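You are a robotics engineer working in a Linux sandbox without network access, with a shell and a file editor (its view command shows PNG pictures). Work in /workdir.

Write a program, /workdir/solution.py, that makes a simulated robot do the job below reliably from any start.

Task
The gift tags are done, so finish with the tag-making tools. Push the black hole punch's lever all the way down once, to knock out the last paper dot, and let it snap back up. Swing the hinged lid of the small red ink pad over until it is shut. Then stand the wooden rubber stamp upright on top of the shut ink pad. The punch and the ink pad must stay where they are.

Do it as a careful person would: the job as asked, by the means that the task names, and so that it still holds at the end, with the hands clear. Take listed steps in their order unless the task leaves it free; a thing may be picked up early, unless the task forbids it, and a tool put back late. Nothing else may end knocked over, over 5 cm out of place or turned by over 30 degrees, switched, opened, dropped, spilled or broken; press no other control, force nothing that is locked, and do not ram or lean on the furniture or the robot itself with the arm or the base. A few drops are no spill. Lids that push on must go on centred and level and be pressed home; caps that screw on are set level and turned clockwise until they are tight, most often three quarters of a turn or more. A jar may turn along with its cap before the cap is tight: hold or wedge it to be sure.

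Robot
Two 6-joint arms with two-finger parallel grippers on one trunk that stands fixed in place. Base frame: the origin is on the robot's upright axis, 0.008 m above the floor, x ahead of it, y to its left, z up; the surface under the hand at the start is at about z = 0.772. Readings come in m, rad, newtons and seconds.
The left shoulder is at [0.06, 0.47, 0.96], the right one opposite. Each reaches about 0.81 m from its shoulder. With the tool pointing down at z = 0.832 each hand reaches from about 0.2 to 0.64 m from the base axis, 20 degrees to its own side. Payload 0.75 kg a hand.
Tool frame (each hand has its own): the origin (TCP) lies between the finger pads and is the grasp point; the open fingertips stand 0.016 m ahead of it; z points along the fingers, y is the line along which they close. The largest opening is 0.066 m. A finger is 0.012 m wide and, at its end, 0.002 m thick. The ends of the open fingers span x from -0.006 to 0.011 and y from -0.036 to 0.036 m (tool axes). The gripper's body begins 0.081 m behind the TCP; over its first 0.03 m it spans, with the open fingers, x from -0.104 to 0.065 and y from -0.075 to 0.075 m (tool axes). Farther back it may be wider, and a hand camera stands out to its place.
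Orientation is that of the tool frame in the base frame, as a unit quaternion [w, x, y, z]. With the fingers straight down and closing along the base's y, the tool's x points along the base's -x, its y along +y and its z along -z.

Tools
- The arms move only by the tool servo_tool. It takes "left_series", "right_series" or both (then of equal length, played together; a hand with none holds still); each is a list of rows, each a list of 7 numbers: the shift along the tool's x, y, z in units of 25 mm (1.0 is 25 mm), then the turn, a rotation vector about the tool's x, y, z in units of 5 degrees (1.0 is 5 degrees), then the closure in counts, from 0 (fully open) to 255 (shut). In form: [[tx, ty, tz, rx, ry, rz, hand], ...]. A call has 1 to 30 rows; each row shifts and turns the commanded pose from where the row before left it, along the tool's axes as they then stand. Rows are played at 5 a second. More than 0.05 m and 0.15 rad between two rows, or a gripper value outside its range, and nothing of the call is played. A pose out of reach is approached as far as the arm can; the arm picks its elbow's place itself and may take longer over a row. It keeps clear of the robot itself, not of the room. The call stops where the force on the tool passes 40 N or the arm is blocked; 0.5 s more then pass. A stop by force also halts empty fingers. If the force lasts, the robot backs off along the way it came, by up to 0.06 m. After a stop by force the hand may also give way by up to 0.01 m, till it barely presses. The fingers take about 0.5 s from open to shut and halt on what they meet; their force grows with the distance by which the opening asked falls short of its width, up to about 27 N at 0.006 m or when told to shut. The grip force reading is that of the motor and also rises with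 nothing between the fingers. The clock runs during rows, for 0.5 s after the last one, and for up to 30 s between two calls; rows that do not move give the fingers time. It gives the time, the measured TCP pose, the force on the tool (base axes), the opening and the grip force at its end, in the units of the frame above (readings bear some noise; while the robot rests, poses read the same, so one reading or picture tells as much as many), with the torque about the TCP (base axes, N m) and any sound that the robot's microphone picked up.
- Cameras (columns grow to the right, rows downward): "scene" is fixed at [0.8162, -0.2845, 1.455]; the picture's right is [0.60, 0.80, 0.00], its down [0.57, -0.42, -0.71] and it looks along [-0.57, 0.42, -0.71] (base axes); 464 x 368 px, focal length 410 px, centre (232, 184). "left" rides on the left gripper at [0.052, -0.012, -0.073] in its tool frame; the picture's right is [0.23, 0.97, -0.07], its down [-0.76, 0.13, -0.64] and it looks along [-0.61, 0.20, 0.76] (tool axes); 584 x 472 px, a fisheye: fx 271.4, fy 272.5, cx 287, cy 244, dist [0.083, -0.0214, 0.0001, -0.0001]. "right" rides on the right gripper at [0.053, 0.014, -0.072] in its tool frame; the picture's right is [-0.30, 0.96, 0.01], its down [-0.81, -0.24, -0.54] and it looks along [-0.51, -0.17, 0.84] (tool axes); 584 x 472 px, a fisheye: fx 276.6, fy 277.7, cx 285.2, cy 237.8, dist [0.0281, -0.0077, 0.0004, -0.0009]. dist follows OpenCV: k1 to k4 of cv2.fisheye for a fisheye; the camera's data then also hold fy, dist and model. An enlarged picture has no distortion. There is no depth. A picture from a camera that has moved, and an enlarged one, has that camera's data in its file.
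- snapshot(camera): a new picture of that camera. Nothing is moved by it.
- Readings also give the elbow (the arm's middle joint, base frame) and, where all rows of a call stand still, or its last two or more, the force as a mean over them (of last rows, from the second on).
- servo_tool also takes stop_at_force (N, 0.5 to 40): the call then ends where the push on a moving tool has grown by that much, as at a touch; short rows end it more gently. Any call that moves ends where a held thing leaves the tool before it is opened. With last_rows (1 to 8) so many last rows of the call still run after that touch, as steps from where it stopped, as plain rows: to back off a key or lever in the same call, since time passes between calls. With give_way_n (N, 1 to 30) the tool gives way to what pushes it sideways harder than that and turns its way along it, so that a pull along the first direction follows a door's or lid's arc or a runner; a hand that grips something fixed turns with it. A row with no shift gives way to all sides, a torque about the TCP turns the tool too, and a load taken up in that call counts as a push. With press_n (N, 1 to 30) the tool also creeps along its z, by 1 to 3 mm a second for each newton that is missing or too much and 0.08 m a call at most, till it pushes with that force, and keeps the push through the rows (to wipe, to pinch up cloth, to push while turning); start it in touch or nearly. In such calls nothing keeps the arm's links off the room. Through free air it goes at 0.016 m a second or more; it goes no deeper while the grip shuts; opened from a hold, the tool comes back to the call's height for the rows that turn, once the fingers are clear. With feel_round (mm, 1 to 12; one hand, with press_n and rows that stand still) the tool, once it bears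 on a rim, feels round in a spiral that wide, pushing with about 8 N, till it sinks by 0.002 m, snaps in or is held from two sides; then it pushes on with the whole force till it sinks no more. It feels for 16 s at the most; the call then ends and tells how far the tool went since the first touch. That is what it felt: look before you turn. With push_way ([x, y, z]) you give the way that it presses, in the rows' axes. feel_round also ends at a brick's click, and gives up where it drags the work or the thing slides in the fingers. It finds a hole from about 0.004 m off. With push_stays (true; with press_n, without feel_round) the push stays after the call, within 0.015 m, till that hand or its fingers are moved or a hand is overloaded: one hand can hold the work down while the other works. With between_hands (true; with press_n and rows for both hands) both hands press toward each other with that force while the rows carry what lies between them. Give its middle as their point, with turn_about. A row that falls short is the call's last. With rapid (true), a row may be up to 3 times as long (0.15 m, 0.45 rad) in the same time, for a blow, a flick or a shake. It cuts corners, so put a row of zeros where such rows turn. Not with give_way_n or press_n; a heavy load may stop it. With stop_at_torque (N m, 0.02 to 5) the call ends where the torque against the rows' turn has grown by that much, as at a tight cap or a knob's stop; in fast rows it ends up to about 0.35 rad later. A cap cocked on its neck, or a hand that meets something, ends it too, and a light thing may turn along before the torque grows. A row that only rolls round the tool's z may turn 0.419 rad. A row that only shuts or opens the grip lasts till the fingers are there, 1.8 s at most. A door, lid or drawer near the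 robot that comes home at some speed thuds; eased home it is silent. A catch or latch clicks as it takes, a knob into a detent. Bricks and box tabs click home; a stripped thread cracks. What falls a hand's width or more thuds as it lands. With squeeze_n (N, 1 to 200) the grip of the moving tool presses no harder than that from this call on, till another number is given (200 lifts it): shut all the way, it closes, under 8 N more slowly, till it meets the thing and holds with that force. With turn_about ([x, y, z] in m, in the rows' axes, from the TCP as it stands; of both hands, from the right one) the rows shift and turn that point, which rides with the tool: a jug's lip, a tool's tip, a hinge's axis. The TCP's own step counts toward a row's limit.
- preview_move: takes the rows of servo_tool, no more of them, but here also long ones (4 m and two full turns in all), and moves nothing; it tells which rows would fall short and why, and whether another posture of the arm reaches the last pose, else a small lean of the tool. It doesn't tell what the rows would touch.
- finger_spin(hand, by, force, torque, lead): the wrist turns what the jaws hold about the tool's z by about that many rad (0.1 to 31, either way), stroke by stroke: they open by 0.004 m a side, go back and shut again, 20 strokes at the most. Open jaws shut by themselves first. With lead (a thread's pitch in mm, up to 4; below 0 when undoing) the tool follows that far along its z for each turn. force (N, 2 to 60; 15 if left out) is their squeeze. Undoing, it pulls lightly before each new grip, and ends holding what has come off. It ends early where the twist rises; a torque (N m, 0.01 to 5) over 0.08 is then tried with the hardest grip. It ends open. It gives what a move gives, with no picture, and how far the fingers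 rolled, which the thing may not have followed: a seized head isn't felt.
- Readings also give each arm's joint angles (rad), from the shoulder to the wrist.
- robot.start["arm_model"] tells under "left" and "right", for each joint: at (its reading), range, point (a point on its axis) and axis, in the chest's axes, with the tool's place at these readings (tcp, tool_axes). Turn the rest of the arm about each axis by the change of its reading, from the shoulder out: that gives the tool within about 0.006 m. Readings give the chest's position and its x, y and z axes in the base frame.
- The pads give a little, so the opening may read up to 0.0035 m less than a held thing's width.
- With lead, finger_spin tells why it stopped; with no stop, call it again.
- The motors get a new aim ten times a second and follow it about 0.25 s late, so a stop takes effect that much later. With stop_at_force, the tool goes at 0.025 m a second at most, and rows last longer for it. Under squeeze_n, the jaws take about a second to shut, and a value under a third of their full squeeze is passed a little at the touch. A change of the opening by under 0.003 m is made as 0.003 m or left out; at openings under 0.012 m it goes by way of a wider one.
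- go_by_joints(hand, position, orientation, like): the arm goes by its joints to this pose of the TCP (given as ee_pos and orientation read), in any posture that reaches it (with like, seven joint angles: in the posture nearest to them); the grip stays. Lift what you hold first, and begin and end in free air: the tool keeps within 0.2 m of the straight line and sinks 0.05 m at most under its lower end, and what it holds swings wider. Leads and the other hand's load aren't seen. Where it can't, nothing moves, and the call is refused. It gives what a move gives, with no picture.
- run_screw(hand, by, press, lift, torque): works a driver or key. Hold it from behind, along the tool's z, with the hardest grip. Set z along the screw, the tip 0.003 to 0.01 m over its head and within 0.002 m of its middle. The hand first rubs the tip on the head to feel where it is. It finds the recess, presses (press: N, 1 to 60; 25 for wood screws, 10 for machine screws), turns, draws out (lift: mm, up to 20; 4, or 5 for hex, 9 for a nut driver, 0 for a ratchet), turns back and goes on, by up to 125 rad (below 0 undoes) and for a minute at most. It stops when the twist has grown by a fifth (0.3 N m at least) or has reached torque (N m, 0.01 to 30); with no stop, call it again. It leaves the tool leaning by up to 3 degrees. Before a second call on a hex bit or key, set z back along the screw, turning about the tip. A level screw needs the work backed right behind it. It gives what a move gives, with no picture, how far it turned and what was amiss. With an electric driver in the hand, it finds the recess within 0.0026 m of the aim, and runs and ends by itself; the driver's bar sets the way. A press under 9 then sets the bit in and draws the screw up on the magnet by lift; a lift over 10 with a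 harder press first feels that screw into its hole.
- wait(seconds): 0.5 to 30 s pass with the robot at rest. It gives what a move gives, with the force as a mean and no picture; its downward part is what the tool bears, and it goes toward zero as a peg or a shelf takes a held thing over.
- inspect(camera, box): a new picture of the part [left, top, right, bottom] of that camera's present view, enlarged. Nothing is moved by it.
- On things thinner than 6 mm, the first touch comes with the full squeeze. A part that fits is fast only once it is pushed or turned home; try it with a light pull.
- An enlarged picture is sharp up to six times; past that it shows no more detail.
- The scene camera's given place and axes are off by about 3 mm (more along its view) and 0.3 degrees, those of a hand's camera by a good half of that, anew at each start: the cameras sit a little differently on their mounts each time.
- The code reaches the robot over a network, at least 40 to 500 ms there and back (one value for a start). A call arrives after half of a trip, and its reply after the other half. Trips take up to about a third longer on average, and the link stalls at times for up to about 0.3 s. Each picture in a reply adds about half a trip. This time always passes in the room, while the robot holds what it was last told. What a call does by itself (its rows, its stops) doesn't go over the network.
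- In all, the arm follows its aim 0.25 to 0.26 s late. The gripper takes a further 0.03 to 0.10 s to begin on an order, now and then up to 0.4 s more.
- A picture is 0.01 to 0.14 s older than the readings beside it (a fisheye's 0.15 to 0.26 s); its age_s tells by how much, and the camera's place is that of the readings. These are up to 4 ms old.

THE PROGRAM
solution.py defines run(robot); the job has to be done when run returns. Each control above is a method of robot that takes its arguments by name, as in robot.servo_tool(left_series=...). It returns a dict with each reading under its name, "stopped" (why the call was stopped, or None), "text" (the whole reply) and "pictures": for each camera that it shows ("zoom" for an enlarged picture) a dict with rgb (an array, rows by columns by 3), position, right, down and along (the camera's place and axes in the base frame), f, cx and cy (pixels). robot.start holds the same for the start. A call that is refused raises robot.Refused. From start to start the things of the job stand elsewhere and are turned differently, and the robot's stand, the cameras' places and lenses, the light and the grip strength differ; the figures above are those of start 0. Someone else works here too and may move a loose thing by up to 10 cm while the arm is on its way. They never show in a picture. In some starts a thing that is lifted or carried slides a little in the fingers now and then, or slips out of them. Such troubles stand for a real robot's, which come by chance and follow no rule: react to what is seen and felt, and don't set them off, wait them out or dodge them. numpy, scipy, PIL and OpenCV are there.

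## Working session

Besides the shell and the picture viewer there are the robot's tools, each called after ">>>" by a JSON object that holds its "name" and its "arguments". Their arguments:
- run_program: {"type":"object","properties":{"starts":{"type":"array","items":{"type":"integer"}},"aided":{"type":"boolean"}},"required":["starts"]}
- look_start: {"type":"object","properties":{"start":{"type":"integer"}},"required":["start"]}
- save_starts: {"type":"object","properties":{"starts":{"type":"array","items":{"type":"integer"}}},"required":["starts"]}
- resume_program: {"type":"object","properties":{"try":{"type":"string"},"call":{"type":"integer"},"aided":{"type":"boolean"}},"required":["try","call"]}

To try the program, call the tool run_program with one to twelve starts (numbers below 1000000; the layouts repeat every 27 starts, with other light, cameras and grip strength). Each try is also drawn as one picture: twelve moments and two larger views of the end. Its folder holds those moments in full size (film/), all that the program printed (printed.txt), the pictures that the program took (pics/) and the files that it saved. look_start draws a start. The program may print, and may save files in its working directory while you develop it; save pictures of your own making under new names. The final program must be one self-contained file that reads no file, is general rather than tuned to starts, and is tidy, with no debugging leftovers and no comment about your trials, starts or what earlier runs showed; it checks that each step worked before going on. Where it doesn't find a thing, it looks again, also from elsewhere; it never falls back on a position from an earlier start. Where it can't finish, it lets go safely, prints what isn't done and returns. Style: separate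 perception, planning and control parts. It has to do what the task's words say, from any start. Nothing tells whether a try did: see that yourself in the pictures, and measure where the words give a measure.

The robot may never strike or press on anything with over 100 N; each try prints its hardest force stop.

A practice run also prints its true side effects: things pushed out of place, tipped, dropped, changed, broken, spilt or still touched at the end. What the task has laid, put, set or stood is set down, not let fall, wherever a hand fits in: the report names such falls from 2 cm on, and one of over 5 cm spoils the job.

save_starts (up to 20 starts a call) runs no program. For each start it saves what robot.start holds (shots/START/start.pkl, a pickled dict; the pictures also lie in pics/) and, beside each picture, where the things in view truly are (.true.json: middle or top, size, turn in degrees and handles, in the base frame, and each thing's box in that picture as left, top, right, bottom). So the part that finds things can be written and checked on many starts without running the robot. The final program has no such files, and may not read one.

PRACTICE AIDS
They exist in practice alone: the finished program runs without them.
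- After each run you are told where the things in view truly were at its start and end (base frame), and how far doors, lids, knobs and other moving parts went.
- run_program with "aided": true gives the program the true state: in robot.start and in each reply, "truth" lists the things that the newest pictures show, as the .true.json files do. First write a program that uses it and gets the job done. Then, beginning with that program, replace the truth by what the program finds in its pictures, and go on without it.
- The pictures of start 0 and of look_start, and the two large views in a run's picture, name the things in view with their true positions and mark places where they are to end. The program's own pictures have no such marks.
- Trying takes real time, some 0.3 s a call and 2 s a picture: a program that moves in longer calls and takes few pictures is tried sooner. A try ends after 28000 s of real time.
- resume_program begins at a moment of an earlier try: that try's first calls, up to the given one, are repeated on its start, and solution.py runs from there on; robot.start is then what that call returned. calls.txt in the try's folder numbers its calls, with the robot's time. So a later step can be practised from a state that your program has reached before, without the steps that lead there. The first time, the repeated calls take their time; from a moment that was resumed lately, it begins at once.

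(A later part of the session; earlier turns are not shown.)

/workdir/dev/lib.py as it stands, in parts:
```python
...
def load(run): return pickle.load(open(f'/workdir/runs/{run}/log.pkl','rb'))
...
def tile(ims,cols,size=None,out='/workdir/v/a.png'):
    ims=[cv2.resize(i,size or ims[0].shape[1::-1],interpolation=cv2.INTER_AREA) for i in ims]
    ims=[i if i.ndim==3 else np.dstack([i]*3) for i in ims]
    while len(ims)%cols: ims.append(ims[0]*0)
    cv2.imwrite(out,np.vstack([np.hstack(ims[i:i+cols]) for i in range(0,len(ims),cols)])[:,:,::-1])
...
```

>>> {"name": "run_program", "arguments": {"starts": [11,24,7], "aided": true}}

```text
start 11: the program ran to its end; ended at 130 s after 70 calls; force stops 0; side effects: ink pad tipped; ink pad was pushed out of place; ink pad lid is still touched; picture: runs/011_start11/film.png
truly, at the start (base frame, m): hole punch lever middle [0.407, 0.265, 0.839], turned to -0.0 degrees (shut 0.0, open 16.0); ink pad lid middle [0.338, 0.033, 0.794], turned to -0.0 degrees (shut 0.0, open 180.0); rubber stamp middle [0.439, -0.043, 0.822], turned -92.0 degrees; red ink pad middle [0.352, -0.021, 0.791], turned 15.0 degrees; hole punch middle [0.416, 0.26, 0.801], turned -118.0 degrees; foam tape roll middle [0.595, 0.127, 0.788], turned -86.0 degrees; paper hat cutout middle [0.581, 0.034, 0.784], turned 90.0 degrees; greeting card middle [0.571, 0.301, 0.783], turned -62.0 degrees; fox card middle [0.541, -0.04, 0.784], turned -67.0 degrees; plywood sledge shape middle [0.612, 0.061, 0.786], turned 74.0 degrees; paper poinsettia middle [0.615, 0.064, 0.783], turned 67.0 degrees; paper poinsettia middle [0.63, 0.081, 0.784], turned -10.0 degrees; paper baubles cutout middle [0.63, 0.027, 0.785], turned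 -127.0 degrees; paper poinsettia middle [0.646, 0.061, 0.784], turned 3.0 degrees; frosted paper sprig middle [0.611, -0.031, 0.783], turned 50.0 degrees; paper snowball cutout middle [0.647, 0.041, 0.784], turned 16.0 degrees
truly, at the end (base frame, m): hole punch lever middle [0.407, 0.265, 0.839], turned to -0.0 degrees (shut 0.0, open 16.0); ink pad lid middle [0.354, -0.023, 0.873], turned to 142.1 degrees (shut 0.0, open 180.0); rubber stamp middle [0.439, -0.043, 0.822], turned -92.0 degrees; red ink pad middle [0.35, -0.011, 0.852], turned 15.0 degrees; fox card middle [0.541, -0.04, 0.784], turned -67.0 degrees; paper hat cutout middle [0.581, 0.034, 0.784], turned 90.0 degrees; frosted paper sprig middle [0.611, -0.031, 0.783], turned 50.0 degrees; plywood sledge shape middle [0.612, 0.061, 0.786], turned 74.0 degrees; paper deer cutout middle [0.635, -0.047, 0.784], turned 27.0 degrees; paper poinsettia middle [0.615, 0.064, 0.783], turned 67.0 degrees; paper baubles cutout middle [0.63, 0.027, 0.785], turned -127.0 degrees; foam tape roll middle [0.595, 0.127, 0.788], turned -86.0 degrees; paper poinsettia middle [0.63, 0.081, 0.784], turned -10.0 degrees; paper snowball cutout middle [0.647, 0.041, 0.784], turned 16.0 degrees; hole punch middle [0.416, 0.26, 0.801], turned -118.0 degrees; paper leaf middle [0.658, -0.001, 0.784], turned -31.0 degrees
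truly, parts that move: hole punch lever turns from 0 (shut) to 16 (open) degrees: -0 at the start, -0 to -0 on the way, -0 at the end; ink pad lid turns from 0 (shut) to 180 (open) degrees: -0 at the start, -0 to 180 on the way, 142.1 at the end

start 24: the program ran to its end; ended at 145 s after 80 calls; force stops 0; side effects: ink pad tipped; ink pad was pushed out of place; ink pad lid is still touched; ink pad does not stay where it was left; ink pad lid does not stay where it was left; picture: runs/011_start24/film.png
truly, at the start (base frame, m): hole punch lever middle [0.458, 0.152, 0.831], turned to -0.0 degrees (shut 0.0, open 16.0); ink pad lid middle [0.452, 0.039, 0.787], turned to -0.0 degrees (shut 0.0, open 180.0); rubber stamp middle [0.406, -0.189, 0.816], turned 105.0 degrees; red ink pad middle [0.396, 0.045, 0.785], turned -97.0 degrees; hole punch middle [0.465, 0.145, 0.794], turned -133.0 degrees; fox card middle [0.571, -0.138, 0.777], turned -68.0 degrees; paper hat cutout middle [0.591, -0.102, 0.778], turned 127.0 degrees; frosted paper sprig middle [0.616, -0.168, 0.777], turned 41.0 degrees; plywood sledge shape middle [0.631, -0.077, 0.779], turned 65.0 degrees; paper poinsettia middle [0.634, -0.074, 0.777], turned 58.0 degrees; foam tape roll middle [0.624, -0.009, 0.781], turned -95.0 degrees; paper baubles cutout middle [0.643, -0.113, 0.778], turned -135.0 degrees; paper deer cutout middle [0.638, -0.188, 0.778], turned 19.0 degrees; paper poinsettia middle [0.652, -0.06, 0.777], turned -19.0 degrees; paper poinsettia middle [0.665, -0.083, 0.777], turned -6.0 degrees; small paper poinsettia middle [0.673, -0.103, 0.778], turned 83.0 degrees
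truly, at the end (base frame, m): hole punch lever middle [0.458, 0.152, 0.831], turned to -0.0 degrees (shut 0.0, open 16.0); ink pad lid middle [0.394, 0.043, 0.858], turned to 127.8 degrees (shut 0.0, open 180.0); rubber stamp middle [0.406, -0.189, 0.816], turned 105.0 degrees; red ink pad middle [0.406, 0.036, 0.83], turned -97.0 degrees; hole punch middle [0.465, 0.146, 0.794], turned -133.0 degrees; foam tape roll middle [0.624, -0.009, 0.781], turned -95.0 degrees; paper hat cutout middle [0.591, -0.102, 0.778], turned 127.0 degrees; fox card middle [0.571, -0.138, 0.777], turned -68.0 degrees; plywood sledge shape middle [0.631, -0.077, 0.779], turned 65.0 degrees; paper poinsettia middle [0.634, -0.074, 0.777], turned 58.0 degrees; greeting card middle [0.63, 0.163, 0.777], turned -105.0 degrees; paper poinsettia middle [0.652, -0.06, 0.777], turned -19.0 degrees; paper baubles cutout middle [0.643, -0.113, 0.778], turned -135.0 degrees; paper poinsettia middle [0.665, -0.083, 0.777], turned -6.0 degrees; frosted paper sprig middle [0.616, -0.168, 0.777], turned 41.0 degrees; paper snowball cutout middle [0.663, -0.103, 0.777], turned 7.0 degrees
truly, parts that move: hole punch lever turns from 0 (shut) to 16 (open) degrees: -0 at the start, -0 to -0 on the way, -0 at the end; ink pad lid turns from 0 (shut) to 180 (open) degrees: -0 at the start, -0 to 180 on the way, 127.8 at the end

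start 7: the program ran to its end; ended at 163 s after 84 calls; force stops 0; side effects: ink pad tipped; ink pad was pushed out of place; ink pad lid is still touched; ink pad lid does not stay where it was left; picture: runs/011_start7/film.png
truly, at the start (base frame, m): hole punch lever middle [0.532, 0.161, 0.826], turned to -0.0 degrees (shut 0.0, open 16.0); ink pad lid middle [0.357, -0.046, 0.781], turned to -0.0 degrees (shut 0.0, open 180.0); rubber stamp middle [0.597, -0.197, 0.81], turned -49.0 degrees; red ink pad middle [0.407, -0.072, 0.779], turned 63.0 degrees; fox card middle [0.634, -0.158, 0.771], turned -61.0 degrees; paper hat cutout middle [0.645, -0.093, 0.772], turned 90.0 degrees; hole punch middle [0.536, 0.152, 0.789], turned -155.0 degrees; frosted paper sprig middle [0.676, -0.171, 0.771], turned 40.0 degrees
truly, at the end (base frame, m): hole punch lever middle [0.532, 0.161, 0.826], turned to -0.0 degrees (shut 0.0, open 16.0); ink pad lid middle [0.409, -0.071, 0.863], turned to 135.7 degrees (shut 0.0, open 180.0); rubber stamp middle [0.597, -0.197, 0.81], turned -49.0 degrees; red ink pad middle [0.396, -0.065, 0.839], turned 63.0 degrees; paper hat cutout middle [0.645, -0.093, 0.772], turned 90.0 degrees; fox card middle [0.634, -0.158, 0.771], turned -61.0 degrees; hole punch middle [0.536, 0.152, 0.789], turned -155.0 degrees; plywood sledge shape middle [0.692, -0.081, 0.773], turned 64.0 degrees; frosted paper sprig middle [0.676, -0.171, 0.771], turned 40.0 degrees; paper poinsettia middle [0.695, -0.079, 0.771], turned 57.0 degrees; foam tape roll middle [0.686, -0.013, 0.775], turned -95.0 degrees; paper baubles cutout middle [0.704, -0.117, 0.772], turned -136.0 degrees; paper poinsettia middle [0.713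, -0.065, 0.771], turned -20.0 degrees; paper deer cutout middle [0.697, -0.192, 0.772], turned 18.0 degrees; paper snowball cutout middle [0.723, -0.107, 0.771], turned 6.0 degrees; paper poinsettia middle [0.725, -0.087, 0.771], turned -7.0 degrees
truly, parts that move: hole punch lever turns from 0 (shut) to 16 (open) degrees: -0 at the start, -0 to -0 on the way, -0 at the end; ink pad lid turns from 0 (shut) to 180 (open) degrees: -0 at the start, -0 to 180 on the way, 135.7 at the end
```

```bash
cd /workdir && for s in 11 24 7; do cut -c1-200 runs/011_start$s/dbg.txt; echo; done
```

```text
hold [-0.8  0.8 -1.3] [-5.7 -6.4 24. ] -0.0 [0.353, -0.021, 0.791] 15.0 0
pad 0.002236067977499792 0.6577408404188626
lift6 [ 0.8  1.  -3.2] [  4.7  -1.2 -12.9] 0.6 [0.353, -0.021, 0.791] 15.0 0
lift9 [ 1.9 -2.6  9. ] [ 1.6 -0.7 -8.7] 15.7 [0.354, -0.021, 0.791] 15.0 0
freed [ 0.8  0.6 -1. ] [ 0.9  0.8 -9.6] 41.4 [0.354, -0.021, 0.791] 15.0 0
front [ 1.4  0.8 -0.9] [-4.1 -4.  10.4] 41.8 [0.354, -0.021, 0.791] 15.0 0
11 [ 0.5  1.  -0.1] [-6.6 12.5  5.1] 102.6 [0.354, -0.021, 0.791] 15.0 0
12 [0.8 1.1 0.4] [-7.3 12.   4.7] 114.4 [0.354, -0.021, 0.791] 15.0 0
13 [ 0.3  0.7 -0.1] [-5.9 10.9  6.6] 125.9 [0.354, -0.022, 0.791] 15.0 0
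15 [0.2 1.2 0.2] [-5.1 11.5  7. ] 154.0 [0.354, -0.023, 0.791] 15.0 0
17 [-1.3  0.5  0. ] [-6.6 10.1  7.6] 177.4 [0.353, -0.023, 0.791] 15.0 0
push5 [-0.9 -0.1 -2.1] [-4.3  7.2  9.2] 180.0 [0.354, -0.024, 0.791] 15.0 0
push12 [-0.5 -0.5 -2.9] [-4.8  8.8 11. ] 180.0 [0.355, -0.025, 0.791] 15.0 0
push20 [-0.3 -1.  -3.4] [-4.5  7.2 14.4] 180.0 [0.355, -0.025, 0.791] 15.0 0

hold [ 1.  -0.6  0.3] [-6.2 11.9 25.9] -0.0 [0.396, 0.045, 0.785] -97.0 0
pad 0.0008415444775879982 0.6853096414612383
lift6 [-1.5 -0.8 -3.2] [ 11.2   7.5 -15.6] 0.3 [0.397, 0.045, 0.785] -96.0 0
lift9 [-1.3 -0.9 -3.2] [  0.7   0.4 -17. ] 0.2 [0.397, 0.045, 0.785] -96.0 0
lift12 [-0.9 -0.5 -2.5] [  7.9   4.6 -19.4] 0.2 [0.397, 0.045, 0.785] -96.0 0
lift15 [ 4.   4.9 26.7] [-0.2  0.  -9.1] 43.6 [0.397, 0.045, 0.785] -95.0 0
freed [1.1 0.2 1.5] [17.8 13.5 -7.3] 58.3 [0.397, 0.045, 0.785] -95.0 0
front [-0.7 -1.8  0.4] [-4.  11.  13.5] 58.6 [0.397, 0.045, 0.785] -95.0 0
11 [2.2 0.7 2.6] [15.2 13.2 -6.9] 108.4 [0.397, 0.045, 0.785] -95.0 0
12 [1.  1.3 2.3] [14.4 13.2 -7.2] 118.6 [0.395, 0.046, 0.785] -97.0 0
13 [2.2 0.2 2.7] [14.7 12.5 -7.8] 128.0 [0.395, 0.046, 0.785] -97.0 0
15 [2.3 1.1 1.9] [2.3 0.9 5.5] 155.0 [0.395, 0.046, 0.785] -97.0 0
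17 [1.2 2.1 1.9] [1.5 0.6 5.9] 175.9 [0.395, 0.046, 0.785] -97.0 0
push5 [ 0.2  0.2 -2.9] [-3.9 -4.   6.2] 180.0 [0.395, 0.045, 0.785] -97.0 0
push12 [ 0.6  1.  -2.6] [-3.  -2.  12.1] 180.0 [0.395, 0.046, 0.785] -98.0 0
push20 [ 0.6  0.8 -3. ] [-5.5 -5.7 20.7] 180.0 [0.395, 0.046, 0.785] -98.0 0

hold [ 2.2  0.6 -1. ] [-16.   -7.9  23.4] -0.0 [0.407, -0.072, 0.779] 63.0 0
pad 0.00033180523014491003 0.5014362957390005
lift6 [-0.   3.6 -1. ] [  4.  -16.3 -14.5] 0.1 [0.407, -0.072, 0.779] 63.0 0
lift9 [-0.2  3.9 -0.5] [  0.5  -6.1 -14.3] 0.2 [0.407, -0.072, 0.779] 63.0 0
lift12 [-0.3  3.7 -0.2] [  1.   -5.1 -16.2] 0.5 [0.407, -0.072, 0.779] 63.0 0
lift15 [ 1.8 -0.2 18.4] [ 1.8 -5.1 -8.2] 22.7 [0.408, -0.072, 0.778] 63.0 0
freed [1.  1.1 6.3] [-2.3  5.4 -5. ] 46.7 [0.408, -0.072, 0.778] 63.0 0
front [ 1.   0.2 -0.2] [ 1.1 -0.3 10.2] 46.7 [0.408, -0.072, 0.779] 63.0 0
11 [-0.3 -0.   1.9] [-7.4 18.4  3.3] 97.9 [0.408, -0.072, 0.779] 63.0 0
12 [-1.5 -1.   1.9] [-7.8 19.   4.6] 109.3 [0.408, -0.072, 0.779] 63.0 0
13 [-0.9 -0.5  2.2] [-7.7 18.5  4.4] 121.3 [0.408, -0.072, 0.779] 63.0 0
15 [ 0.1 -1.   2.6] [-5.1 10.7  5.1] 149.9 [0.409, -0.072, 0.779] 63.0 0
17 [-0.6 -0.6  2.7] [-7.1 17.9  6.1] 172.4 [0.409, -0.072, 0.779] 63.0 0
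push5 [-0.1 -0.5 -2.6] [-3.4  7.4  5.3] 180.0 [0.409, -0.072, 0.779] 63.0 0
push12 [ 0.  -0.6 -3.1] [-4.9 15.2 12.2] 180.0 [0.409, -0.073, 0.779] 63.0 0
push20 [-0.2 -0.6 -4.6] [-7.2 15.7 18.4] 180.0 [0.409, -0.073, 0.778] 63.0 0
```

```bash
cd /workdir && ls runs/011_start11/film | tail -4; python - <<'E'
exec(open('/workdir/dev/lib.py').read())
ims=[]
for st in (11,24):
    L=load(f'011_start{st}'); S=[list(r['pictures'].values())[0]['rgb'] for n,k,r in L if n=='snapshot']
    ims+=[S[i][40:340,100:480] for i in (-4,-3,-1)]
    ims.append(cv2.imread(f'runs/011_start{st}/film.png')[620:900,780:1140,::-1])
tile(ims,4,(440,350))
E
```

```text
08_100s.png
09_115s.png
10_121s.png
11_130s.png
```

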